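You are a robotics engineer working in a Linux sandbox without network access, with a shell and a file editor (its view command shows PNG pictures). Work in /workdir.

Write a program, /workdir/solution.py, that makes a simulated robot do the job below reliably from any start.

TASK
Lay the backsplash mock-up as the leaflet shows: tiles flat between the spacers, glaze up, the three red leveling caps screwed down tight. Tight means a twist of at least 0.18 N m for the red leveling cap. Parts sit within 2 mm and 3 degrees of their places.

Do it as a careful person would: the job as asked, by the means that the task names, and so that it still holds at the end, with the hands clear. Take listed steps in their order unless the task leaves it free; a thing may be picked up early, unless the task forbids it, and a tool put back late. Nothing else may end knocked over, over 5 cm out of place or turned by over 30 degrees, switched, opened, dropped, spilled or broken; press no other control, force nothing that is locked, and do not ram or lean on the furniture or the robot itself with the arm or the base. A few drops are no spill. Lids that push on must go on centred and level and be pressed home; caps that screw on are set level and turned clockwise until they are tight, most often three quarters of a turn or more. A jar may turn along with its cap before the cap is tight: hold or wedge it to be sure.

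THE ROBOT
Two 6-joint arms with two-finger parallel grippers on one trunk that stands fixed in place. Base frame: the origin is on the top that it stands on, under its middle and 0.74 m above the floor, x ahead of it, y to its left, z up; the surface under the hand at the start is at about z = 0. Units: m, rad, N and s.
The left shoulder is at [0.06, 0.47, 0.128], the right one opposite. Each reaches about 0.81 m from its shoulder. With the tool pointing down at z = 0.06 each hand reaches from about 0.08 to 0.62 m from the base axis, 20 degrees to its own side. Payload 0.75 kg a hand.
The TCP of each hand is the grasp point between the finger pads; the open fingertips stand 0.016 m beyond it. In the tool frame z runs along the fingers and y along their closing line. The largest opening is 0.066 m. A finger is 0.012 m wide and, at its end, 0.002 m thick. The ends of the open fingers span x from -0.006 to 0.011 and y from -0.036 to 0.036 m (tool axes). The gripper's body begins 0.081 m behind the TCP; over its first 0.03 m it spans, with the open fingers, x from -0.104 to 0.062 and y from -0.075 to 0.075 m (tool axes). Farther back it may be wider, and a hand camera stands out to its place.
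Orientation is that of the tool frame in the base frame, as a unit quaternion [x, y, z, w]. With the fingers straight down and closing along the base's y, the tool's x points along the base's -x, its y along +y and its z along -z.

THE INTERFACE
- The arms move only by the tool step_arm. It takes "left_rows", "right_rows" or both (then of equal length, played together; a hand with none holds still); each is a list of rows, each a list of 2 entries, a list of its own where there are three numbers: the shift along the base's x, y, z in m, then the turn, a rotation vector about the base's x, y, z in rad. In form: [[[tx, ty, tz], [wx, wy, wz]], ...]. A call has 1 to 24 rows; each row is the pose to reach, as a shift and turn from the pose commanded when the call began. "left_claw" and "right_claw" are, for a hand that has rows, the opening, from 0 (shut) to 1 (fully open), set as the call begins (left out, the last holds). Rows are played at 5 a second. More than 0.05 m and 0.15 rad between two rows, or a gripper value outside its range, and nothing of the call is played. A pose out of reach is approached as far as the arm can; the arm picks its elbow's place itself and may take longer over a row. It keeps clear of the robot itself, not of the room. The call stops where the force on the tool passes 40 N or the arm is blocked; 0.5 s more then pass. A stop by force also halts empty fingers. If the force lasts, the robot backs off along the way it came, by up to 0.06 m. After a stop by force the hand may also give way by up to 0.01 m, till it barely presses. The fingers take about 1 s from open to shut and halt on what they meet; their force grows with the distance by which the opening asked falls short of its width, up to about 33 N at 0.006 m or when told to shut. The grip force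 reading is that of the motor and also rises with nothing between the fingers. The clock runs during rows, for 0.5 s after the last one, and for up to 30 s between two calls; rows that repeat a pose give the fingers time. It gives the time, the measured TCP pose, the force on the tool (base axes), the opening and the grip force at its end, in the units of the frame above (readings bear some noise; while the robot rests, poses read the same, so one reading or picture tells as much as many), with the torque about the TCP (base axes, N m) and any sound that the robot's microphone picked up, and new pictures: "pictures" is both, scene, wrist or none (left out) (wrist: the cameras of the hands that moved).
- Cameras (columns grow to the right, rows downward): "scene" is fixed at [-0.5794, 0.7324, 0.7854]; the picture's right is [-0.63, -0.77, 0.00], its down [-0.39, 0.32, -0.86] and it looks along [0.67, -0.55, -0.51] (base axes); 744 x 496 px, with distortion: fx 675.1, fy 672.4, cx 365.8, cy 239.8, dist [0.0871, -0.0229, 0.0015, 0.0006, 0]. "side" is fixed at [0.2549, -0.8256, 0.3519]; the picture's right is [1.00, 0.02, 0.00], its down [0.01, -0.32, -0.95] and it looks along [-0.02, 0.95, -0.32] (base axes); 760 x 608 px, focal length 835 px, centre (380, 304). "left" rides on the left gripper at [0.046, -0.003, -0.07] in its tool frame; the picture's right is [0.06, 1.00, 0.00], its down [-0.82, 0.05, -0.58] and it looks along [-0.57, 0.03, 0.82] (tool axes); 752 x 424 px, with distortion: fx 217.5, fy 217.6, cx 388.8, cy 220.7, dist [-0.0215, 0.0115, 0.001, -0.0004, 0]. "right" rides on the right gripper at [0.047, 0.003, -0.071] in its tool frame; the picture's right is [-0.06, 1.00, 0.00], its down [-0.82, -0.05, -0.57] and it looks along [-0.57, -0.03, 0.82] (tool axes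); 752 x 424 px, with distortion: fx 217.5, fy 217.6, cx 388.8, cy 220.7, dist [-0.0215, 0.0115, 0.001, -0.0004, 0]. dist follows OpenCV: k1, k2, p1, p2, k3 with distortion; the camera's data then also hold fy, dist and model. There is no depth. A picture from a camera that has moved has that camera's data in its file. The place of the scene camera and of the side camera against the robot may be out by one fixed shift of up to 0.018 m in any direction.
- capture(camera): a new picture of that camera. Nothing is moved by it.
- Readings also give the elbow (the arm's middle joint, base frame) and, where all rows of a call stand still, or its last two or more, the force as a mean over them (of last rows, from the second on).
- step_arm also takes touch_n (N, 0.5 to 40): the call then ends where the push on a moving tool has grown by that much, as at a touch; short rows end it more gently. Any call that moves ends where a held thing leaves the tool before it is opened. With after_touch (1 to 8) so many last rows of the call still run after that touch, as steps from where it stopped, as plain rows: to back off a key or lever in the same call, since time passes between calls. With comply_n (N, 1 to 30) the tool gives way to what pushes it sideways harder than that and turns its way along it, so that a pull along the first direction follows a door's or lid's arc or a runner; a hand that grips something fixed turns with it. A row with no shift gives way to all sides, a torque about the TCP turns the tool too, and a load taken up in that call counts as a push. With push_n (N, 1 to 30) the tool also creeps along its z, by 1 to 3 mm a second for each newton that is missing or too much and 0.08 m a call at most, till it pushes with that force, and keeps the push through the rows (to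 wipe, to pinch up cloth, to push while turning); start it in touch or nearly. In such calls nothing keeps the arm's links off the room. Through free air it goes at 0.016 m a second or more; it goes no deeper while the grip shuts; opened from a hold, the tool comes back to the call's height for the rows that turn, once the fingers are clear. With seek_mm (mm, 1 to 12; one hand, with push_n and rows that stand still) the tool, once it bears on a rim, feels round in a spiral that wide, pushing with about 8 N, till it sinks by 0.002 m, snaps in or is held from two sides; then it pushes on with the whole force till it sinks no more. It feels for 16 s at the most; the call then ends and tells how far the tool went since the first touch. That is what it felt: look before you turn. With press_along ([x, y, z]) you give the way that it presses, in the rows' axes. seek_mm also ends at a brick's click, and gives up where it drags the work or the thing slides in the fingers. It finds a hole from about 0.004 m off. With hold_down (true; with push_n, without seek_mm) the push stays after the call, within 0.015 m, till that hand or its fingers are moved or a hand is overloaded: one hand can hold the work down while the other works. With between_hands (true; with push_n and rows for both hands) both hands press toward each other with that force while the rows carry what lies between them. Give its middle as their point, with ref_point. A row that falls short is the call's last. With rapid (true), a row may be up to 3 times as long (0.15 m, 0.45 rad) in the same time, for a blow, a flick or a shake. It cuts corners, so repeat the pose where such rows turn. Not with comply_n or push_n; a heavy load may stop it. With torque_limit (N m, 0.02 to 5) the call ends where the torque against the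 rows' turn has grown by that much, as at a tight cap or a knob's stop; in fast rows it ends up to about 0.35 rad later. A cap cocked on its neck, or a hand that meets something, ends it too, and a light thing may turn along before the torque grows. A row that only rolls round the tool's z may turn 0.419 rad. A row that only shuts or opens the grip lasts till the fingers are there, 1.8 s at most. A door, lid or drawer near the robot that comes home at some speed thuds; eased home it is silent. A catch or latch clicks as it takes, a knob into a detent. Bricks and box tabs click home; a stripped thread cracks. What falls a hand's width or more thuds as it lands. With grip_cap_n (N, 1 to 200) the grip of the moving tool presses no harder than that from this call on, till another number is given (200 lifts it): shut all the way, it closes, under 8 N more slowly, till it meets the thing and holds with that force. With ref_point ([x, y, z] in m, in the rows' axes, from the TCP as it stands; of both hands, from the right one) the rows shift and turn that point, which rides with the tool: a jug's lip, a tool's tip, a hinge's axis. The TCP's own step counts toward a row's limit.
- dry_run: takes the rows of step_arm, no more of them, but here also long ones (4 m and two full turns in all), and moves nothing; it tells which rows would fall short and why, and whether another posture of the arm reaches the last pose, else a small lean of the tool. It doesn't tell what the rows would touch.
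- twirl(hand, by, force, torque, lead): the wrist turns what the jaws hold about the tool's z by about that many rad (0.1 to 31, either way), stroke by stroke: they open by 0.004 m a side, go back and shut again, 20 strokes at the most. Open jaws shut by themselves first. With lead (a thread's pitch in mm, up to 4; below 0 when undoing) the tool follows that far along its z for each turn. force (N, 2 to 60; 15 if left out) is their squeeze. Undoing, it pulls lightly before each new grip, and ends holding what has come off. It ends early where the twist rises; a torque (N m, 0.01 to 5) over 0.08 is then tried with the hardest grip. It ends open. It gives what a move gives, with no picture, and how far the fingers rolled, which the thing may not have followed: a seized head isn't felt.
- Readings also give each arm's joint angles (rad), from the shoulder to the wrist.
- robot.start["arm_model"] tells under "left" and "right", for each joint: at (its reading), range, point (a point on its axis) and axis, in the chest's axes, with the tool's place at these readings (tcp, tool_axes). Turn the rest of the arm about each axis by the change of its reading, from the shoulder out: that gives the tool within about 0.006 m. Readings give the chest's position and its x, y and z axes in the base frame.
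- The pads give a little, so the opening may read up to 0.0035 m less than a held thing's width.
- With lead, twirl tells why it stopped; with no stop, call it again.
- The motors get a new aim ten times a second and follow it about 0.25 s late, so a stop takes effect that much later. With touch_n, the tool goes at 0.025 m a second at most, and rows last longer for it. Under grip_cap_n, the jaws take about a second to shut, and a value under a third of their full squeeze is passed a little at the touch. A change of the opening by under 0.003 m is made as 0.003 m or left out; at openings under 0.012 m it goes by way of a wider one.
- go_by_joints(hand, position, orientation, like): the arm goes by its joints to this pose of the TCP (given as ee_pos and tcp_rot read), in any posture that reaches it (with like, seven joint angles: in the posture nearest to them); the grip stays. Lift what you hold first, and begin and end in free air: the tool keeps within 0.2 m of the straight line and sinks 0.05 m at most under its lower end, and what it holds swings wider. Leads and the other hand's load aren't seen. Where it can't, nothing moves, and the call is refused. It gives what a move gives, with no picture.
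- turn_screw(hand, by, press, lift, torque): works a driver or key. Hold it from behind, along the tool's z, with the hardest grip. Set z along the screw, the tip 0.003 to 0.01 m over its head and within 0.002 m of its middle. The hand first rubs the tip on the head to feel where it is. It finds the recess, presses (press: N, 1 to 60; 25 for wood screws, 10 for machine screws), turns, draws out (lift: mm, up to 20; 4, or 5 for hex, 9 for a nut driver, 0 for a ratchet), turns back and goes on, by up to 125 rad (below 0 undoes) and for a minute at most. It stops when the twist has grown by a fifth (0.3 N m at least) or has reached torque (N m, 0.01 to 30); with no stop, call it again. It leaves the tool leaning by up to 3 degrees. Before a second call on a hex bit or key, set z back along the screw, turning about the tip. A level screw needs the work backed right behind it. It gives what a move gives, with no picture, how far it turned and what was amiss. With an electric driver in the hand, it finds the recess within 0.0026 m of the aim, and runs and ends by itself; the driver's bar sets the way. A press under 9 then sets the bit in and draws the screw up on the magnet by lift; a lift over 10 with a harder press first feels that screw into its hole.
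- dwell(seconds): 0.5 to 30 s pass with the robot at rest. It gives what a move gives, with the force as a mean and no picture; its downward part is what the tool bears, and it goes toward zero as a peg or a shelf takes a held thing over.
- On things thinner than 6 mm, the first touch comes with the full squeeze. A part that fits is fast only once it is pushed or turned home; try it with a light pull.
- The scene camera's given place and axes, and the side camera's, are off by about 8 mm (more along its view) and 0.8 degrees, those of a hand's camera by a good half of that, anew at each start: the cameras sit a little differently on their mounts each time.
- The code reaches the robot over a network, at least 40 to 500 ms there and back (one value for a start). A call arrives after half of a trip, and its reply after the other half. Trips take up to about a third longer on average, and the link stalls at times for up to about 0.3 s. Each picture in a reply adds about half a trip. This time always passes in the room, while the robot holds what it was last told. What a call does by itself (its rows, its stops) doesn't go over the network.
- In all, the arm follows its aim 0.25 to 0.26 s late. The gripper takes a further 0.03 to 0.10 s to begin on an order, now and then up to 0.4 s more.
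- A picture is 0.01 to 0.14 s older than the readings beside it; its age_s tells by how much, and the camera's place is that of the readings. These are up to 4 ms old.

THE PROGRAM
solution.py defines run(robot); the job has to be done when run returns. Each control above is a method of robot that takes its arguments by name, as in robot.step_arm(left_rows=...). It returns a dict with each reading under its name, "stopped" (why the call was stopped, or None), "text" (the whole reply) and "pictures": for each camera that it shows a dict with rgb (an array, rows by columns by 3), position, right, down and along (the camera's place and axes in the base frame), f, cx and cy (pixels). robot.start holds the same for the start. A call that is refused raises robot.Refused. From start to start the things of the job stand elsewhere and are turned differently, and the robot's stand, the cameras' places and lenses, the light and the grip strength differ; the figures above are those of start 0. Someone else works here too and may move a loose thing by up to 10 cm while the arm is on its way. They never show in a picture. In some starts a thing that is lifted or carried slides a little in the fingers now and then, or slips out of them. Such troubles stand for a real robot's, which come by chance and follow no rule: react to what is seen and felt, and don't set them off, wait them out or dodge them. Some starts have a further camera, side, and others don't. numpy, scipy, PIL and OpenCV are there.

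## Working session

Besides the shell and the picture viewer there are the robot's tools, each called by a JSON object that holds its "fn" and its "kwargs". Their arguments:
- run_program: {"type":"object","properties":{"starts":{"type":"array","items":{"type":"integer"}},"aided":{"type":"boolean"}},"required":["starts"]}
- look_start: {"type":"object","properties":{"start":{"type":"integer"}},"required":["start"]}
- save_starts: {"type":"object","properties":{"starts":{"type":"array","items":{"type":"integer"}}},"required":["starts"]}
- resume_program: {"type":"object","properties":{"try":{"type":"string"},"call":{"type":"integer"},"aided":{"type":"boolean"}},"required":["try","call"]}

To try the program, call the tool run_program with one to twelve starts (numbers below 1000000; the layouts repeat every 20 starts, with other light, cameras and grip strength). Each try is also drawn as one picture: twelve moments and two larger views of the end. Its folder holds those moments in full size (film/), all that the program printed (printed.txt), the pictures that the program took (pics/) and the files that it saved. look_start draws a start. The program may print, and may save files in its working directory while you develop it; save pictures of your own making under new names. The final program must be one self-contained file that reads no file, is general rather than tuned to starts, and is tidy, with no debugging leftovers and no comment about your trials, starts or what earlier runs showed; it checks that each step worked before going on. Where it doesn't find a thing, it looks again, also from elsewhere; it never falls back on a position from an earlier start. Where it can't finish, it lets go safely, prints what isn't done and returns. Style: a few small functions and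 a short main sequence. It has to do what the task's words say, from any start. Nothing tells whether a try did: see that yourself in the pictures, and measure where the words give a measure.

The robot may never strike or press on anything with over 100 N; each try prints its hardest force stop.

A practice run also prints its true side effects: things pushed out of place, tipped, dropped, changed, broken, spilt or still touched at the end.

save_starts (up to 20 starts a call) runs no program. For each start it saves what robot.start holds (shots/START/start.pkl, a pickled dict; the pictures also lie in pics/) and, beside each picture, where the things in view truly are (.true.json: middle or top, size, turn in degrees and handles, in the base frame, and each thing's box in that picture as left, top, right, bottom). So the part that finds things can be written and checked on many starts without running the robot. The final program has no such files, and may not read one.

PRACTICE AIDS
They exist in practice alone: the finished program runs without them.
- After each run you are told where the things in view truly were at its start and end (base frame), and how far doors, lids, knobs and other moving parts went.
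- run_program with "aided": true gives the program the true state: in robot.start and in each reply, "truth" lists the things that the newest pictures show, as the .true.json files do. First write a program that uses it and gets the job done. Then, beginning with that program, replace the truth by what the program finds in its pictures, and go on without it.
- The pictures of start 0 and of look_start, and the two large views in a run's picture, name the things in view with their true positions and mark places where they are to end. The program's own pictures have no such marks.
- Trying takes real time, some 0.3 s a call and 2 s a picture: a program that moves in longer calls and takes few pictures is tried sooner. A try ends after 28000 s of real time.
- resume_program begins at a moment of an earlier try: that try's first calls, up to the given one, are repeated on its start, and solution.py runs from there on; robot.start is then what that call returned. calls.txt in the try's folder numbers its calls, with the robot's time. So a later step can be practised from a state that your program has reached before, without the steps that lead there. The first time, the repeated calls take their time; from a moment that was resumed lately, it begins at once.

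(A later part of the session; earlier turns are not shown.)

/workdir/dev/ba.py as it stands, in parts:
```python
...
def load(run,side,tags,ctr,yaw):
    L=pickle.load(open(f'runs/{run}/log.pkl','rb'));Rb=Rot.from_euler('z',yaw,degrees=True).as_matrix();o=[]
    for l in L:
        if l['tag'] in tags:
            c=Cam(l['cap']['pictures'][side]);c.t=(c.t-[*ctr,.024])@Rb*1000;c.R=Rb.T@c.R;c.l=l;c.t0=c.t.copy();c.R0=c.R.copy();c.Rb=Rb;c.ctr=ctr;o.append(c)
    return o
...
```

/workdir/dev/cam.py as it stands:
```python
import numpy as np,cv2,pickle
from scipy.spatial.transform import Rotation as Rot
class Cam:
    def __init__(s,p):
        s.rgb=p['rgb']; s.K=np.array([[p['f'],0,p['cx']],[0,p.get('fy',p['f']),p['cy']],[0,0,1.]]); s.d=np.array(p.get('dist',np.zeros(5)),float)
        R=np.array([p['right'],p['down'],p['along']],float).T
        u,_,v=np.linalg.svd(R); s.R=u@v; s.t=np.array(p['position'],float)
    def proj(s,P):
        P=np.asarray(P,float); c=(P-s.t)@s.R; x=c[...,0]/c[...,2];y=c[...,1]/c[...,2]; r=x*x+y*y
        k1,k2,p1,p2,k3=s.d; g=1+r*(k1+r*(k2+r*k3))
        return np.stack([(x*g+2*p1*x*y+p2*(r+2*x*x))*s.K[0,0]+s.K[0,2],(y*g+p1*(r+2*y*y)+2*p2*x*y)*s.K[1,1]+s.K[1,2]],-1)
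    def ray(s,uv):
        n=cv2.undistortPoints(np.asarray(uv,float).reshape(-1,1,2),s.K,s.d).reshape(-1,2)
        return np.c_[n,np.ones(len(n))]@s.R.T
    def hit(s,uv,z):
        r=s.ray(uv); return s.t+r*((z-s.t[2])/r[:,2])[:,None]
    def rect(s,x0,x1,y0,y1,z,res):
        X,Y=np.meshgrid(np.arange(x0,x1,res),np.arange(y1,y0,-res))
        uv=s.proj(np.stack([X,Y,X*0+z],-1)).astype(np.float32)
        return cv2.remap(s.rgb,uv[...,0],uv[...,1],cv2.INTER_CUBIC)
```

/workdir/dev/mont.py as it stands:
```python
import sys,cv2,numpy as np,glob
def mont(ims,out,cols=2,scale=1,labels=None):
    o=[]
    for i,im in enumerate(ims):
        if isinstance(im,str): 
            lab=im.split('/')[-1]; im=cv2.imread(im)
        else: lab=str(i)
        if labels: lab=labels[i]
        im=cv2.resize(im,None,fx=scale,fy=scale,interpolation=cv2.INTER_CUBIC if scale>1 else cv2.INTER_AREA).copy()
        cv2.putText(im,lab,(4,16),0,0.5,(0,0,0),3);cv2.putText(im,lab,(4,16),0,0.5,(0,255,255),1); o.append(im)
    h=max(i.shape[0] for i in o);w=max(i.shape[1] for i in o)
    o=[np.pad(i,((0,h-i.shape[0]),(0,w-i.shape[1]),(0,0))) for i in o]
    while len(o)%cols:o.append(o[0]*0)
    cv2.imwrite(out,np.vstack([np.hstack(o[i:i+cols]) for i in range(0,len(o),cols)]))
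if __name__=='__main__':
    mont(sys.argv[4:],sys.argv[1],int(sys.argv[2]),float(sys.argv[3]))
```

```bash
cd /workdir; cat dev/ba.py; echo ------; cat dev/fcal.py; echo -----; cat dev/e3.py; echo; echo ----; cat dev/reach.py
```

```text
import sys; sys.path.insert(0,'dev')
from cam import *
from mont import *
from scipy.optimize import least_squares
from scipy.ndimage import map_coordinates, gaussian_filter
from scipy.sparse import lil_matrix
P0=dict(y0=4.,py=25.7,px=51.3,sw=1.,sh=4.,h1=25.1,h2=84.3,hl=11.,vl=14.,vy=51.5,tx=101.,ty=75.7,tw=4.,th=5.,lx=75.,ly0=-103.,ly1=-87.)
names=list(P0)
def boxes(p):
    y0=p['y0'];B=[]
    for sy in(-1,1):
        for x in(-p['h2'],-p['h1'],p['h1'],p['h2']): B.append((x,y0+sy*p['py'],p['hl'],p['sw'],p['sh'],'s'))
        B.append((0,y0+sy*p['vy'],p['sw'],p['vl'],p['sh'],'s')); B.append((sy*p['px'],y0,p['sw'],p['vl'],p['sh'],'s'))
        B.append((0,y0+sy*(p['ty']+p['tw']/2),p['tx'],p['tw']/2,p['th'],'ty')); B.append((sy*(p['tx']+p['tw']/2),y0,p['tw']/2,p['ty'],p['th'],'tx'))
    B.append((0,0,140,110,0,'b')); B.append((0,(p['ly0']+p['ly1'])/2,p['lx'],(p['ly1']-p['ly0'])/2,0,'l'))
    return B
def edges(p):
    E=[]
    for x,y,a,b,h,k in boxes(p):
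        for nx,ny in((1,0),(-1,0),(0,1),(0,-1)):
            if k=='tx' and ny or k=='ty' and nx: continue
            c=np.array([x+nx*a,y+ny*b,h]);t=np.array([abs(ny)*a,abs(nx)*b,0])
            E.append((c,t,np.array([nx,ny,0.]),k))
    return E
def feats(rgb):
    f=rgb.astype(float); g=f.mean(2)
    return dict(g=gaussian_filter(g,.5),c=gaussian_filter(f[...,0]*.5+f[...,1]*.5-f[...,2],.7))
def measure(c,F,p,rng):
    out=[]
    for ei,(C,t,n,k) in enumerate(edges(p)):
        L=np.linalg.norm(t); m=max(1,int(L/2)) if k=='s' else int(L/3)
        if k!='l' and (c.t-C)@n>0: continue
        s=np.linspace(-.85,.85,m) if m>1 else np.zeros(1)
        P=C+s[:,None]*t
        if (((P-c.t)@c.R)[:,2]<20).any(): continue
        uv=c.proj(P);tt=c.proj(P+t/L*.1)-uv;tt/=np.linalg.norm(tt,axis=1)[:,None];nn=tt[:,::-1]*[1,-1]
        nn*=np.sign(((c.proj(P+n*.1)-uv)*nn).sum(1))[:,None]
        o=np.arange(-rng,rng+.01,.25);Q=uv[:,None]+o[None,:,None]*nn[:,None]
        im=F['c'] if k in'bl' else F['g']
        pr=map_coordinates(im,[Q[...,1],Q[...,0]],order=3,mode='nearest',prefilter=False);gr=np.gradient(pr,axis=1)*4*(1 if k=='b' else -1)
        dk=map_coordinates(F['g'],[Q[...,1],Q[...,0]],order=1).min(1)
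        j=gr.argmax(1)
        for i in range(m):
            if 0<j[i]<len(o)-1 and gr[i,j[i]]>(5 if k in'bl' else 8) and dk[i]>55 and 4<uv[i,0]<748 and 4<uv[i,1]<420 and not F['m'][int(uv[i,1]),int(uv[i,0])]:
                a,b,d=gr[i,j[i]-1:j[i]+2]; off=o[j[i]]+.25*.5*(a-d)/(a-2*b+d)
                out.append((ei,s[i],*(uv[i]+off*nn[i]),*nn[i]))
    return np.array(out)
def moved(c,x):
    import copy; d=copy.copy(c); d.R=Rot.from_rotvec(x[:3]).as_matrix()@c.R; d.t=c.t+x[3:]; return d
def res(c,M,p):
    E=edges(p);C=np.array([e[0] for e in E]);T=np.array([e[1] for e in E]);i=M[:,0].astype(int)
    return ((c.proj(C[i]+M[:,1:2]*T[i])-M[:,2:4])*M[:,4:6]).sum(1)
def load(run,side,tags,ctr,yaw):
    L=pickle.load(open(f'runs/{run}/log.pkl','rb'));Rb=Rot.from_euler('z',yaw,degrees=True).as_matrix();o=[]
    for l in L:
        if l['tag'] in tags:
            c=Cam(l['cap']['pictures'][side]);c.t=(c.t-[*ctr,.024])@Rb*1000;c.R=Rb.T@c.R;c.l=l;c.t0=c.t.copy();c.R0=c.R.copy();c.Rb=Rb;c.ctr=ctr;o.append(c)
    return o
def prep(c):
    F=feats(c.rgb); g=c.rgb.max(2)
    n,lab=cv2.connectedComponents((g<60).astype(np.uint8)); m=np.isin(lab,[l for l in set(lab[-3]) if l]); m[int(c.K[1,2])+80:]=1
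    F['m']=cv2.dilate(m.astype(np.uint8),np.ones((7,7))); return F
def fit(c,F,p,rngs=(14,14,10,7,5,3,2)):
    for rng in rngs:
        M=measure(c,F,p,rng)
        r=least_squares(lambda x:np.r_[res(moved(c,x),M,p),x[:3]*30,x[3:]*.15],np.zeros(6),loss='cauchy',f_scale=rng/4,x_scale=[.01]*3+[1]*3)
        c=moved(c,r.x)
    e=res(c,M,p); return c,(abs(e)<.7).sum(),np.median(abs(e))
def draw(c,p,sc=3):
    im=cv2.resize(c.rgb[:,:,::-1],None,fx=sc,fy=sc,interpolation=cv2.INTER_CUBIC)
    for C,t,n,k in edges(p):
        for dz in ((0,) if k in'bl' or (c.t-C)@n<0 else (0,-C[2])):
            P=C+[0,0,dz]+np.linspace(-1,1,max(3,int(np.linalg.norm(t)/1.5)))[:,None]*t
            P=P[((P-c.t)@c.R)[:,2]>20]
            for u in (c.proj(P)+.5)*sc-.5:
                if abs(u).max()<5000: cv2.circle(im,tuple(np.round(u*16).astype(int)),12,(0,0,255) if dz==0 else (255,0,0),-1,cv2.LINE_AA,4)
    return im
if __name__=='__main__':
    cs=load('003_start1','left',['board'],(.329,.011),-93)+load('004_start0','right',['view','roll'],(.29,.007),-94)
    p=dict(P0);Fs=[prep(c) for c in cs];rs=np.random.RandomState(0)
    for i,c in enumerate(cs):
        best=max((fit(moved(c,np.r_[rs.randn(3)*.025,rs.randn(3)*3]),Fs[i],p) for k in range(6)),key=lambda r:r[1])
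        cs[i]=best[0];print(i,best[1:],(cs[i].t-c.t0).round(1),np.degrees(Rot.from_matrix(cs[i].R@c.R0.T).as_rotvec()).round(1))
    for it in range(5):
        Ms=[measure(c,F,p,2 if it<2 else 1.25) for c,F in zip(cs,Fs)]
        def f(x):
            q=dict(zip(names,x)); return np.concatenate([res(moved(c,x[len(names)+6*i:][:6]),M,q) for i,(c,M) in enumerate(zip(cs,Ms))])
        N=sum(map(len,Ms));S=lil_matrix((N,len(names)+6*len(cs)));S[:,:len(names)]=1;k=0
        for i,M in enumerate(Ms): S[k:k+len(M),len(names)+6*i:len(names)+6*i+6]=1;k+=len(M)
        r=least_squares(f,np.r_[[p[n] for n in names],np.zeros(6*len(cs))],loss='cauchy',f_scale=.4,x_scale='jac',jac_sparsity=S,max_nfev=25)
        p=dict(zip(names,r.x));cs=[moved(c,r.x[len(names)+6*i:][:6]) for i,c in enumerate(cs)]
        print({k:round(float(v),2) for k,v in p.items()},np.median(abs(r.fun)),N)
        cs=[fit(c,F,p,(2,1.5))[0] for c,F in zip(cs,Fs)]
    pickle.dump((p,cs),open('dev/ba.pkl','wb'))
    cv2.imwrite('pics/a.png',draw(cs[2],p,3.4)[:1020,476:2176])
------
import sys; sys.path.insert(0,'dev')
from ba import *
np.set_printoptions(suppress=True,linewidth=200)
p,cs=pickle.load(open('dev/ba.pkl','rb'))
def T(R,t): M=np.eye(4);M[:3,:3]=R;M[:3,3]=t;return M
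def ex(x): return T(Rot.from_rotvec(x[:3]).as_matrix(),x[3:])
def tool(st,side): return T(Rot.from_quat(st[side+'_tcp_rot']).as_matrix(),np.array(st[side+'_ee_pos'])*1000)
roll=cs[8:18]
X0=np.mean([np.linalg.inv(tool(c.l['state'],'right'))@T(*(lambda k:(k.R,k.t*1000))(Cam(c.l['cap']['pictures']['right']))) for c in roll],0)
u,_,v=np.linalg.svd(X0[:3,:3]);X0[:3,:3]=u@v;print(X0.round(4))
def rollres(x):
    X=ex(x[:6])@X0;o=[]
    for c in roll:
        tl=T(c.R0,c.t0)@np.linalg.inv(X0);pv=T(np.eye(3),[0,0,110]);D=np.linalg.inv(pv@ex(x[6:12])@np.linalg.inv(pv)@tl@X)@T(c.R,c.t)
        o+=[Rot.from_matrix(D[:3,:3]).as_rotvec()*100,D[:3,3]]
    return np.concatenate(o)
r=least_squares(lambda x:np.r_[rollres(x),x[2]*100,x[5]],np.zeros(12));print('roll',np.degrees(r.x[:3]),r.x[3:6],np.degrees(r.x[6:9]),r.x[9:],r.fun.std());xr=r.x
L=[l for l in pickle.load(open('runs/004_start0/log.pkl','rb')) if l['tag']=='open' and l['state']['right_opening']>.02]
fp=np.array([10.,-2,0, -2,0,-.5,.03, 10,1,.33,.45])
def lines(f,w):
    o=[]
    for s in(1,-1):
        m=np.array([1,s,1]);k=np.array([0,w/2,0])
        o.append(((k+[f[0]-1.5,f[2],16])*m,(k+[f[1]+1.5,f[2],16])*m,[0,0,1]))
        for x,y,dx,dy,h0,h1,n in((*f[3:7],2,40,[-1,0,1]),(*f[7:11],2,32,[1,s,1])):
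            o.append(((k+[x+dx*h0,y+dy*h0,16-h0])*m,(k+[x+dx*h1,y+dy*h1,16-h1])*m,n))
    return o
def cam(l,X):
    c=Cam(l['cap']['pictures']['right']);c.R=X[:3,:3];c.t=X[:3,3];return c
def meas(l,X,f,rng):
    c=cam(l,X);g=gaussian_filter(c.rgb.mean(2),.6);out=[];w=l['state']['right_opening']*1000
    for i,(a,b,n) in enumerate(lines(f,w)):
        s=np.linspace(0,1,10 if i%3==0 else 25);P=a+s[:,None]*(b-a);uv=c.proj(P);tt=c.proj(P+(b-a)*.01)-uv;tt/=np.linalg.norm(tt,axis=1)[:,None];nn=tt[:,::-1]*[1,-1]
        want=[[-1 if i<3 else 1,0],[-1 if i<3 else 1,0],[0,-1]][i%3];nn*=np.sign(nn@want)[:,None]
        o=np.arange(-rng,rng+.01,.25);Q=uv[:,None]+o[None,:,None]*nn[:,None];gr=np.gradient(map_coordinates(g,[Q[...,1],Q[...,0]],order=3,prefilter=False),axis=1)*4;j=gr.argmax(1)
        for k in range(len(s)):
            if 0<j[k]<len(o)-1 and gr[k,j[k]]>8:
                A,B,D=gr[k,j[k]-1:j[k]+2];out.append((i,s[k],*(uv[k]+(o[j[k]]+.125*(A-D)/(A-2*B+D))*nn[k]),*nn[k]))
    return np.array(out)
def rs(l,X,f,M):
    ln=lines(f,l['state']['right_opening']*1000);a=np.array([k[0] for k in ln]);b=np.array([k[1] for k in ln]);i=M[:,0].astype(int)
    return ((cam(l,X).proj(a[i]+M[:,1:2]*(b-a)[i])-M[:,2:4])*M[:,4:6]).sum(1)
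# corner picks for a first guess
picks={0:[(220,122),(234,178),(658,96),(650,156)],2:[(304,628-512),(314,686-512),(575,612-512),(567,672-512)]}
def cr(y):
    x=xr[:6].copy();x[5]=y[2];o=[]
    for k,P in picks.items():
        w=L[k]['state']['right_opening']*500;o.append((cam(L[k],ex(x)@X0).proj([[y[0],-w,16],[y[1],-w,16],[y[0],w,16],[y[1],w,16]])-((np.array(P)+.5)/3.2-.5+[250,140])).ravel())
    return np.concatenate(o)
r=least_squares(cr,[10,-2,0]);print(r.x,r.fun.round(1));xr[5]=r.x[2];fp[[0,7]]=r.x[0];fp[[1,3]]=r.x[1]
x=np.r_[xr,fp]
for rng in(14,10,6,3,2,2):
    Ms=[meas(l,ex(x[:6])@X0,x[12:],rng) for l in L]
    def f(y): return np.concatenate([rs(l,ex(y[:6])@X0,y[12:],M) for l,M in zip(L,Ms)]+[rollres(y)*2,[(y[12]-y[19])*5,(y[13]-y[15])*5,(y[14]-y[16])*5]])
    r=least_squares(f,x,loss='cauchy',f_scale=rng/4,x_scale='jac');x=r.x;print(np.degrees(x[:3]).round(2),x[3:6].round(2),x[12:].round(3),np.median(abs(r.fun)).round(3))
ims=[]
for l in L[:4]:
    c=cam(l,ex(x[:6])@X0);im=cv2.resize((255*(c.rgb[:,:,::-1]/255)**.6).astype(np.uint8),None,fx=2,fy=2,interpolation=cv2.INTER_CUBIC)
    for a,b,n in lines(x[12:],l['state']['right_opening']*1000):
        for u in c.proj(a+np.linspace(0,1,12)[:,None]*(b-a)): cv2.circle(im,tuple(np.round(((u+.5)*2-.5)*16).astype(int)),16,(0,0,255),-1,cv2.LINE_AA,4)
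    ims.append(im[280:700,350:1200])
# straps
for i,k in((2,0),(2,1),(9,0),(9,1),(20,2),(23,1),(4,0),(10,2)):
    c=cs[i];sx,sy=[(0,25.5),(51,-25.5),(-51,-25.5)][k];sy+=p['y0']
    u0=c.proj([sx,sy,20.]).round().astype(int);sc=5;im=cv2.resize(c.rgb[:,:,::-1],None,fx=sc,fy=sc,interpolation=cv2.INTER_CUBIC)
    for dx in(-5,5):
        for dy in(-1,1):
            for z in(0,10,20,30,36,39):
                u=c.proj([sx+dx*(1 if z<39 else .5),sy+dy,z]);cv2.circle(im,tuple(np.round(((u+.5)*sc-.5)*16).astype(int)),20,(0,0,255) if dy<0 else (255,0,0),-1,cv2.LINE_AA,4)
    im=np.pad(im,((300,300),(300,300),(0,0)));ims.append(im[u0[1]*sc+100:u0[1]*sc+500,u0[0]*sc+88:u0[0]*sc+513])
mont(ims[:2],'pics/a.png',2);mont(ims[4:],'pics/b.png',4)
cv2.imwrite('pics/a.png',np.vstack([cv2.imread('pics/a.png'),cv2.imread('pics/b.png')]))
out=[]
for s in range(20):
    d=pickle.load(open(f'shots/{s}/start.pkl','rb'))
    for side in('left','right'):
        l=dict(cap=dict(pictures=dict(right=d['pictures'][side])),state=dict(right_opening=d[side+'_opening']));k=Cam(d['pictures'][side])
        Xn=np.linalg.inv(tool(d,side))@T(k.R,k.t*1000);best=None
        for y0 in([0,0,0],[0,0,-8],[4,0,-6],[-4,0,-6]):
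            y=np.r_[0,0,0,y0].astype(float)
            for rng in(20,14,10,6,3,2):
                M=meas(l,ex(y)@Xn,x[12:],rng);y=least_squares(lambda y:np.r_[rs(l,ex(y)@Xn,x[12:],M),y[:3]*30],y,loss='cauchy',f_scale=rng/4,x_scale='jac').x
            e=abs(rs(l,ex(y)@Xn,x[12:],M));n=(e<.5).sum()
            if best is None or n>best[0]:best=(n,y,np.median(e))
        y=best[1];out.append(np.r_[np.degrees(y[:3]),(ex(y)@Xn)[:3,3]-Xn[:3,3],best[0],best[2]])
out=np.array(out);print(out[:8].round(2));print(out.mean(0).round(2),out.std(0).round(2),out.min(0).round(2),out.max(0).round(2),sep='\n')
-----
def jac(robot,side,q):
    m=robot.start['arm_model'][side];R=np.eye(3);t=np.zeros(3);ax=[];pt=[]
    for a,p,q0,qq in zip(m['axis'],m['point'],m['at'],q):
        a=np.array(a,float);p=np.array(p,float)
        if not a.any(): continue
        ax.append(R@a);pt.append(R@p+t);r=Rot.from_rotvec(a*(qq-q0)).as_matrix();t=t+R@(p-r@p);R=R@r
    tcp=R@m['tcp']+t
    return np.array([np.r_[np.cross(a,tcp-p),a] for a,p in zip(ax,pt)]).T
def run(robot):
    np.set_printoptions(suppress=True,linewidth=200)
    L=Arm(robot,'left');R=Arm(robot,'right')
    L.go([0.25,0.33,0.2],down())
    R.go([0.32,-0.03,0.10],down(1.57),n=3)
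    J=jac(robot,'right',R.r['right_joint angles']);Ji=np.linalg.inv(J);print(J.round(3))
    R.show=lambda tag='':None
    p0,R0=R.p,R.R;cmd=np.zeros(6)
    def rd(): return np.r_[R.p-p0,Rot.from_matrix(R.R@R0.T).as_rotvec()]
    def send(rows):
        nonlocal cmd
        R.r=robot.step_arm(right_rows=[[list((r-cmd)[:3]),list((r-cmd)[3:])] for r in rows]);cmd=rows[-1]
    D=[]
    sc=np.array([1,1.5,1.5,2,1.5,1.5])*1e-3
    seq=list(range(1,11))+list(range(9,-11,-1))+list(range(-9,11))+list(range(9,-1,-1))
    for k in seq:
        send([J@(sc*k)]);D.append((sc*k,Ji@rd(),R.r['right_joint angles'],J.T@np.r_[R.f,R.r['right_moment']]))
    print('dither')
    amp=np.array([6,16,10,16,8,8])*1e-3
    for per in (1,2):
      for c in [(0,0,0),(0,0,0),(.3,0,0),(.6,0,0),(.9,0,0),(.9,.3,0),(.9,.6,0),(.9,.9,0),(.9,.9,.5),(.9,.9,1),(0,0,0)]:
        c=np.r_[np.array(c)*1e-3,0,0,0];n=22//per
        rows=[c+J@amp*(-1)**i*(1-i/n) for i in range(n) for _ in range(per)]+[c]
        send(rows);print(per,(c*1e3)[:3],((rd()-c)*1e3).round(1))
    pickle.dump(D,open('tri.pkl','wb'))

----
import json,glob,numpy as np
S={'L':np.array([60,470]),'R':np.array([60,-470])}
for s in range(20):
    b=[t for t in json.load(open(f'shots/{s}/pics/000_right.true.json'))['things'] if 'backer' in t['name']][0]
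    a=np.radians(b['yaw']);R=np.array([[np.cos(a),-np.sin(a)],[np.sin(a),np.cos(a)]]);c=np.array(b['centre'][:2])*1000
    o=f"{s:2d} {b['yaw']:5.0f} |"
    for grp in([(-51,51),(51,51),(0,0),(-51,-51),(51,-51)],[(-76.5,0),(76.5,0)],[(0,25.5),(-51,-25.5),(51,-25.5)]):
        for x,y in grp:
            p=c+R@[x,y+5];o+=' %d/%d'%tuple(np.linalg.norm(p-S[k]) for k in 'LR')
        o+=' |'
    print(o)
```

View /workdir/start0/pics/000_scene.png

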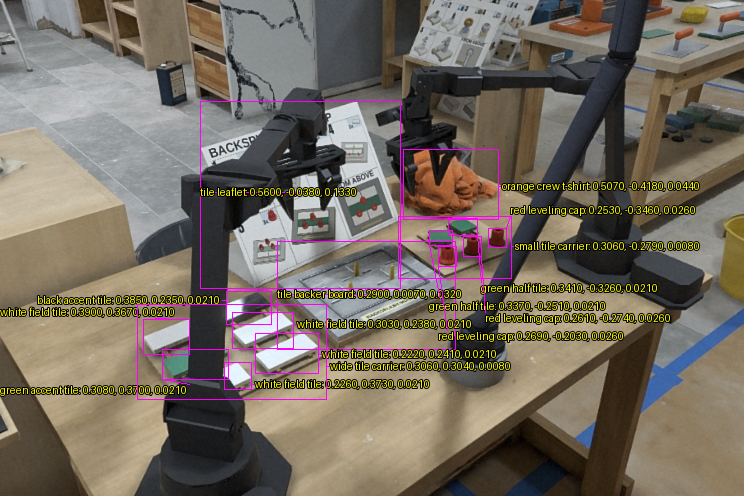

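View /workdir/start0/pics/000_left.png

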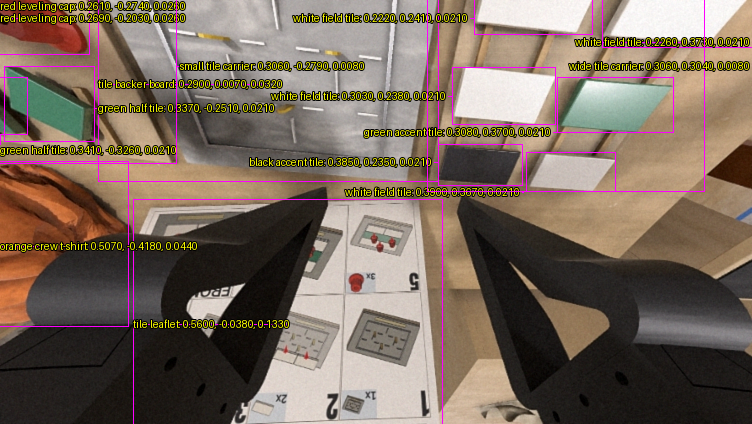

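```bash
cd /workdir; head -c 4000 tab.txt; ls pics runs/004_start0 runs/003_start1; python -c "
import pickle
for r in ('003_start1','004_start0'):
    L=pickle.load(open(f'runs/{r}/log.pkl','rb'))
    for i,l in enumerate(L): print(r,i,l['tag'],l['side'],l['state'][l['side']+'_ee_pos'],l['state'][l['side']+'_opening'])
"; cat dev/mont.py
```

```text
== start 0 ['scene', 'right', 'left', 'side'] [0.3326, 0.1167, 0.2216] [0.2661, -0.1117, 0.2223] [0.0, 0.0001, 0.1279] [0.06, 0.47, -0.048] [0.06, -0.47, -0.048]
   black accent tile [0.385, 0.235, 0.021] [0.099, 0.048, 0.01] -92.0 0
   green accent tile [0.308, 0.37, 0.021] [0.099, 0.048, 0.01] -92.0 0
   green half tile [0.337, -0.251, 0.021] [0.048, 0.048, 0.01] 140.0 0
   green half tile [0.341, -0.326, 0.021] [0.048, 0.048, 0.01] -96.0 0
   orange crew t-shirt [0.507, -0.418, 0.044] None None None
   red leveling cap [0.253, -0.346, 0.026] [0.037, 0.037, 0.033] -96.0 0
   red leveling cap [0.261, -0.274, 0.026] [0.037, 0.037, 0.033] -96.0 0
   red leveling cap [0.269, -0.203, 0.026] [0.037, 0.037, 0.033] -96.0 0
   small tile carrier [0.306, -0.279, 0.008] [0.22, 0.17, 0.016] -96.0 0
   tile backer board [0.29, 0.007, 0.032] [0.28, 0.22, 0.063] -94.0 0
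   tile leaflet [0.56, -0.038, 0.133] [0.42, 0.193, 0.265] -86.0 0
   white field tile [0.222, 0.241, 0.021] [0.099, 0.048, 0.01] -92.0 0
   white field tile [0.226, 0.373, 0.021] [0.099, 0.048, 0.01] -92.0 0
   white field tile [0.303, 0.238, 0.021] [0.099, 0.048, 0.01] -92.0 0
   white field tile [0.39, 0.367, 0.021] [0.099, 0.048, 0.01] -92.0 0
   wide tile carrier [0.306, 0.304, 0.008] [0.25, 0.23, 0.016] -92.0 0
== start 1 ['scene', 'right', 'left', 'side'] [0.3327, 0.1155, 0.2207] [0.2941, -0.1955, 0.2903] [-0.0001, -0.0001, 0.1279] [0.06, 0.47, -0.048] [0.06, -0.47, -0.048]
   black accent tile [0.432, 0.234, 0.021] [0.099, 0.048, 0.01] -90.0 0
   green accent tile [0.35, 0.366, 0.021] [0.099, 0.048, 0.01] -90.0 0
   green half tile [0.364, -0.339, 0.021] [0.048, 0.048, 0.01] -97.0 0
   green half tile [0.374, -0.253, 0.021] [0.048, 0.048, 0.01] -97.0 0
   orange crew t-shirt [0.557, -0.418, 0.044] None None None
   red leveling cap [0.276, -0.357, 0.026] [0.037, 0.037, 0.033] -97.0 0
   red leveling cap [0.284, -0.286, 0.026] [0.037, 0.037, 0.033] -97.0 0
   red leveling cap [0.293, -0.215, 0.026] [0.037, 0.037, 0.033] -97.0 0
   small tile carrier [0.329, -0.291, 0.008] [0.22, 0.17, 0.016] -97.0 0
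   tile backer board [0.329, 0.011, 0.032] [0.28, 0.22, 0.063] -93.0 0
   tile leaflet [0.583, 0.024, 0.133] [0.42, 0.193, 0.265] -90.0 0
   white field tile [0.268, 0.234, 0.021] [0.099, 0.048, 0.01] -90.0 0
   white field tile [0.268, 0.366, 0.021] [0.099, 0.048, 0.01] -90.0 0
   white field tile [0.35, 0.234, 0.021] [0.099, 0.048, 0.01] -90.0 0
   white field tile [0.432, 0.366, 0.021] [0.099, 0.048, 0.01] -90.0 0
   wide tile carrier [0.35, 0.3, 0.008] [0.25, 0.23, 0.016] -90.0 0
== start 2 ['scene', 'right', 'left', 'side'] [0.2785, 0.0739, 0.2681] [0.3577, -0.2144, 0.2225] [-0.0001, -0.0, 0.1279] [0.06, 0.47, -0.048] [0.06, -0.47, -0.048]
   black accent tile [0.439, 0.229, 0.021] [0.099, 0.048, 0.01] -91.0 0
   green accent tile [0.359, 0.361, 0.021] [0.099, 0.048, 0.01] -91.0 0
   green half tile [0.376, -0.229, 0.021] [0.048, 0.048, 0.01] -86.0 0
   green half tile [0.382, -0.315, 0.021] [0.048, 0.048, 0.01] -86.0 0
   orange crew t-shirt [0.557, -0.418, 0.044] None None None
   red leveling cap [0.28, -0.364, 0.026] [0.037, 0.037, 0.033] 78.0 0
   red leveling cap [0.289, -0.206, 0.026] [0.037, 0.037, 0.033] -86.0 0
   red leveling cap [0.294, -0.278, 0.026] [0.037, 0.037, 0.033] -86.0 0
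   small tile carrier [0.339, -0.275, 0.008] [0.22, 0.17, 0.016] -86.0 0
   tile backer board [0.317, -0.005, 0.032] [0.28, 0.22, 0.063] 176.0 0
   tile leaflet [0.609, 0.056, 0.133] [0.42, 0.193, 0.265] -88.0 0
   white field tile [0.275, 0.23, 0.021] [0.099, 0.048, 0.01] -91.0 0
   white field tile [0.277, 0.362, 0.021] [0.099, 0.048, 0.01] -91.0 0
   white field tile [0.357, 0.229, 0.021] [0.099, 0.048, 0.01] -91.0 0
   white field tile [0.441, 0.361, 0.021] [0.099, 0.048, 0.01] -91.0 0
   wide tile carrier [0.358, 0.295, 0.008] [0.25, 0.23, 0.016] -91.0 0
== start 3 ['scene', 'right', 'left', 'side'] [0.2813, 0.0633, 0.2637] [0.3029, -0.1813, 0.2704] [-0.0, 0.0, 0.1281] [0.0pics:
a.png
b.png
m_left0.png
m_left1.png
m_right0.png
m_right1.png
m_scene0.png
m_scene1.png
m_side0.png
m_side1.png

runs/003_start1:
calls.txt
film
film.png
log.pkl
pics
printed.txt
solution.py

runs/004_start0:
calls.txt
film
film.png
log.pkl
pics
printed.txt
solution.py
003_start1 0 smallcarrier right [0.2503, -0.3314, 0.1994] 0.066
003_start1 1 leaf left [0.3598, 0.0614, 0.2156] 0.066
003_start1 2 leaf left [0.4708, 0.0784, 0.2705] 0.066
003_start1 3 leaf left [0.4714, 0.0405, 0.2693] 0.066
003_start1 4 leaf left [0.437, -0.0301, 0.1759] 0.066
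003_start1 5 leaf left [0.428, 0.0794, 0.1567] 0.066
003_start1 6 board left [0.3302, 0.0085, 0.1627] 0.066
003_start1 7 board left [0.3303, 0.0104, 0.1121] 0.066
003_start1 8 board left [0.3299, 0.0108, 0.0908] 0.066
003_start1 9 board left [0.3599, 0.0093, 0.0904] 0.066
003_start1 10 board left [0.2999, 0.0093, 0.0882] 0.066
003_start1 11 board left [0.329, 0.0091, 0.1203] 0.066
003_start1 12 board left [0.3302, 0.0098, 0.1201] 0.048
003_start1 13 board left [0.3298, 0.0106, 0.1222] 0.0
003_start1 14 wide left [0.3486, 0.2999, 0.152] 0.0655
003_start1 15 wide left [0.3494, 0.2322, 0.0601] 0.0655
003_start1 16 small right [0.3322, -0.2884, 0.1199] 0.066
003_start1 17 small right [0.2841, -0.2866, 0.0746] 0.066
004_start0 0 finger right [0.2553, -0.5507, 0.2202] 0.0481
004_start0 1 finger right [0.2542, -0.5489, 0.2189] 0.0481
004_start0 2 open right [0.3208, 0.0012, 0.1389] 0.0659
004_start0 3 open right [0.321, 0.0011, 0.1408] 0.053
004_start0 4 open right [0.3212, 0.0012, 0.1409] 0.0401
004_start0 5 open right [0.3213, 0.0012, 0.1406] 0.026
004_start0 6 open right [0.3213, 0.0011, 0.1403] 0.0129
004_start0 7 open right [0.3216, 0.0009, 0.1402] 0.0
004_start0 8 open right [0.3217, 0.0008, 0.1401] 0.026
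004_start0 9 open right [0.3219, 0.0007, 0.14] 0.0481
004_start0 10 open right [0.3214, 0.001, 0.1398] 0.0659
004_start0 11 roll right [0.3042, 0.0002, 0.1287] 0.0659
004_start0 12 roll right [0.3066, -0.0002, 0.1347] 0.0659
004_start0 13 roll right [0.3056, -0.0003, 0.1305] 0.0659
004_start0 14 roll right [0.3045, -0.0003, 0.1282] 0.0659
004_start0 15 roll right [0.3048, -0.0009, 0.1277] 0.0659
004_start0 16 roll right [0.3044, 0.0019, 0.1214] 0.0659
004_start0 17 roll right [0.3047, 0.0007, 0.1251] 0.0659
004_start0 18 roll right [0.3037, 0.0001, 0.1287] 0.0659
004_start0 19 roll right [0.3044, 0.0009, 0.1326] 0.0659
004_start0 20 roll right [0.3076, -0.0004, 0.1207] 0.0659
004_start0 21 view right [0.2213, -0.0405, 0.0727] 0.0659
004_start0 22 view right [0.2612, -0.0023, 0.0704] 0.0659
004_start0 23 view right [0.2588, 0.0038, 0.1197] 0.0659
004_start0 24 view right [0.301, -0.0607, 0.121] 0.0659
004_start0 25 view right [0.3003, -0.0997, 0.0648] 0.0659
004_start0 26 view right [0.3014, -0.0703, 0.0604] 0.0659
004_start0 27 view right [0.301, -0.0687, 0.1199] 0.0659
004_start0 28 view right [0.3154, -0.0107, 0.1177] 0.0659
004_start0 29 view right [0.301, 0.0002, 0.09] 0.0659
004_start0 30 view right [0.3, -0.001, 0.1273] 0.0659
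004_start0 31 view right [0.2996, 0.0001, 0.1471] 0.0659
004_start0 32 small right [0.3012, -0.0308, 0.1015] 0.0659
004_start0 33 small right [0.3023, -0.0311, 0.102] 0.0659
004_start0 34 small right [0.3042, -0.031, 0.1042] 0.0659
004_start0 35 small right [0.3072, -0.0314, 0.1061] 0.0659
004_start0 36 small right [0.3073, -0.0312, 0.1064] 0.0659
004_start0 37 small right [0.3063, -0.0309, 0.1065] 0.0659
004_start0 38 small right [0.3037, -0.0309, 0.1045] 0.0659
004_start0 39 small right [0.302, -0.0311, 0.1027] 0.0659
004_start0 40 small right [0.3011, -0.0306, 0.1031] 0.0659
004_start0 41 small right [0.3006, -0.0283, 0.1065] 0.0659
004_start0 42 small right [0.3015, -0.0266, 0.1098] 0.0659
004_start0 43 small right [0.3009, -0.0247, 0.11] 0.0659
004_start0 44 small right [0.3009, -0.0245, 0.11] 0.0659
004_start0 45 small right [0.3003, -0.0256, 0.1081] 0.0659
004_start0 46 small right [0.3001, -0.0282, 0.1039] 0.0659
004_start0 47 small right [0.2999, -0.0298, 0.1021] 0.0659
004_start0 48 small right [0.3001, -0.0301, 0.1023] 0.0659
004_start0 49 small right [0.2998, -0.0306, 0.1025] 0.0659
004_start0 50 small right [0.2994, -0.0315, 0.1035] 0.0659
004_start0 51 small right [0.2994, -0.0316, 0.1052] 0.0659
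004_start0 52 small right [0.2996, -0.0315, 0.1062] 0.0659
004_start0 53 small right [0.3, -0.031, 0.1065] 0.0659
004_start0 54 small right [0.3004, -0.0302, 0.1067] 0.0659
004_start0 55 small right [0.3007, -0.0296, 0.1055] 0.0659
import sys,cv2,numpy as np,glob
def mont(ims,out,cols=2,scale=1,labels=None):
    o=[]
    for i,im in enumerate(ims):
        if isinstance(im,str): 
            lab=im.split('/')[-1]; im=cv2.imread(im)
        else: lab=str(i)
        if labels: lab=labels[i]
        im=cv2.resize(im,None,fx=scale,fy=scale,interpolation=cv2.INTER_CUBIC if scale>1 else cv2.INTER_AREA).copy()
        cv2.putText(im,lab,(4,16),0,0.5,(0,0,0),3);cv2.putText(im,lab,(4,16),0,0.5,(0,255,255),1); o.append(im)
    h=max(i.shape[0] for i in o);w=max(i.shape[1] for i in o)
    o=[np.pad(i,((0,h-i.shape[0]),(0,w-i.shape[1]),(0,0))) for i in o]
    while len(o)%cols:o.append(o[0]*0)
    cv2.imwrite(out,np.vstack([np.hstack(o[i:i+cols]) for i in range(0,len(o),cols)]))
if __name__=='__main__':
    mont(sys.argv[4:],sys.argv[1],int(sys.argv[2]),float(sys.argv[3]))
```

```bash
cd /workdir; python -c "
import pickle,sys,cv2
sys.path.insert(0,'dev')
from mont import *
L=pickle.load(open('runs/003_start1/log.pkl','rb'))
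g=lambda i:L[i]['cap']['pictures'][L[i]['side']]['rgb'][:,:,::-1]
mont([g(i) for i in (6,8,14,15,16,17)],'pics/a.png',2,1.2)
mont([cv2.rotate(g(i),cv2.ROTATE_180) for i in (2,4)],'pics/b.png',1,1.8)
"
```

```text
(no output)
```

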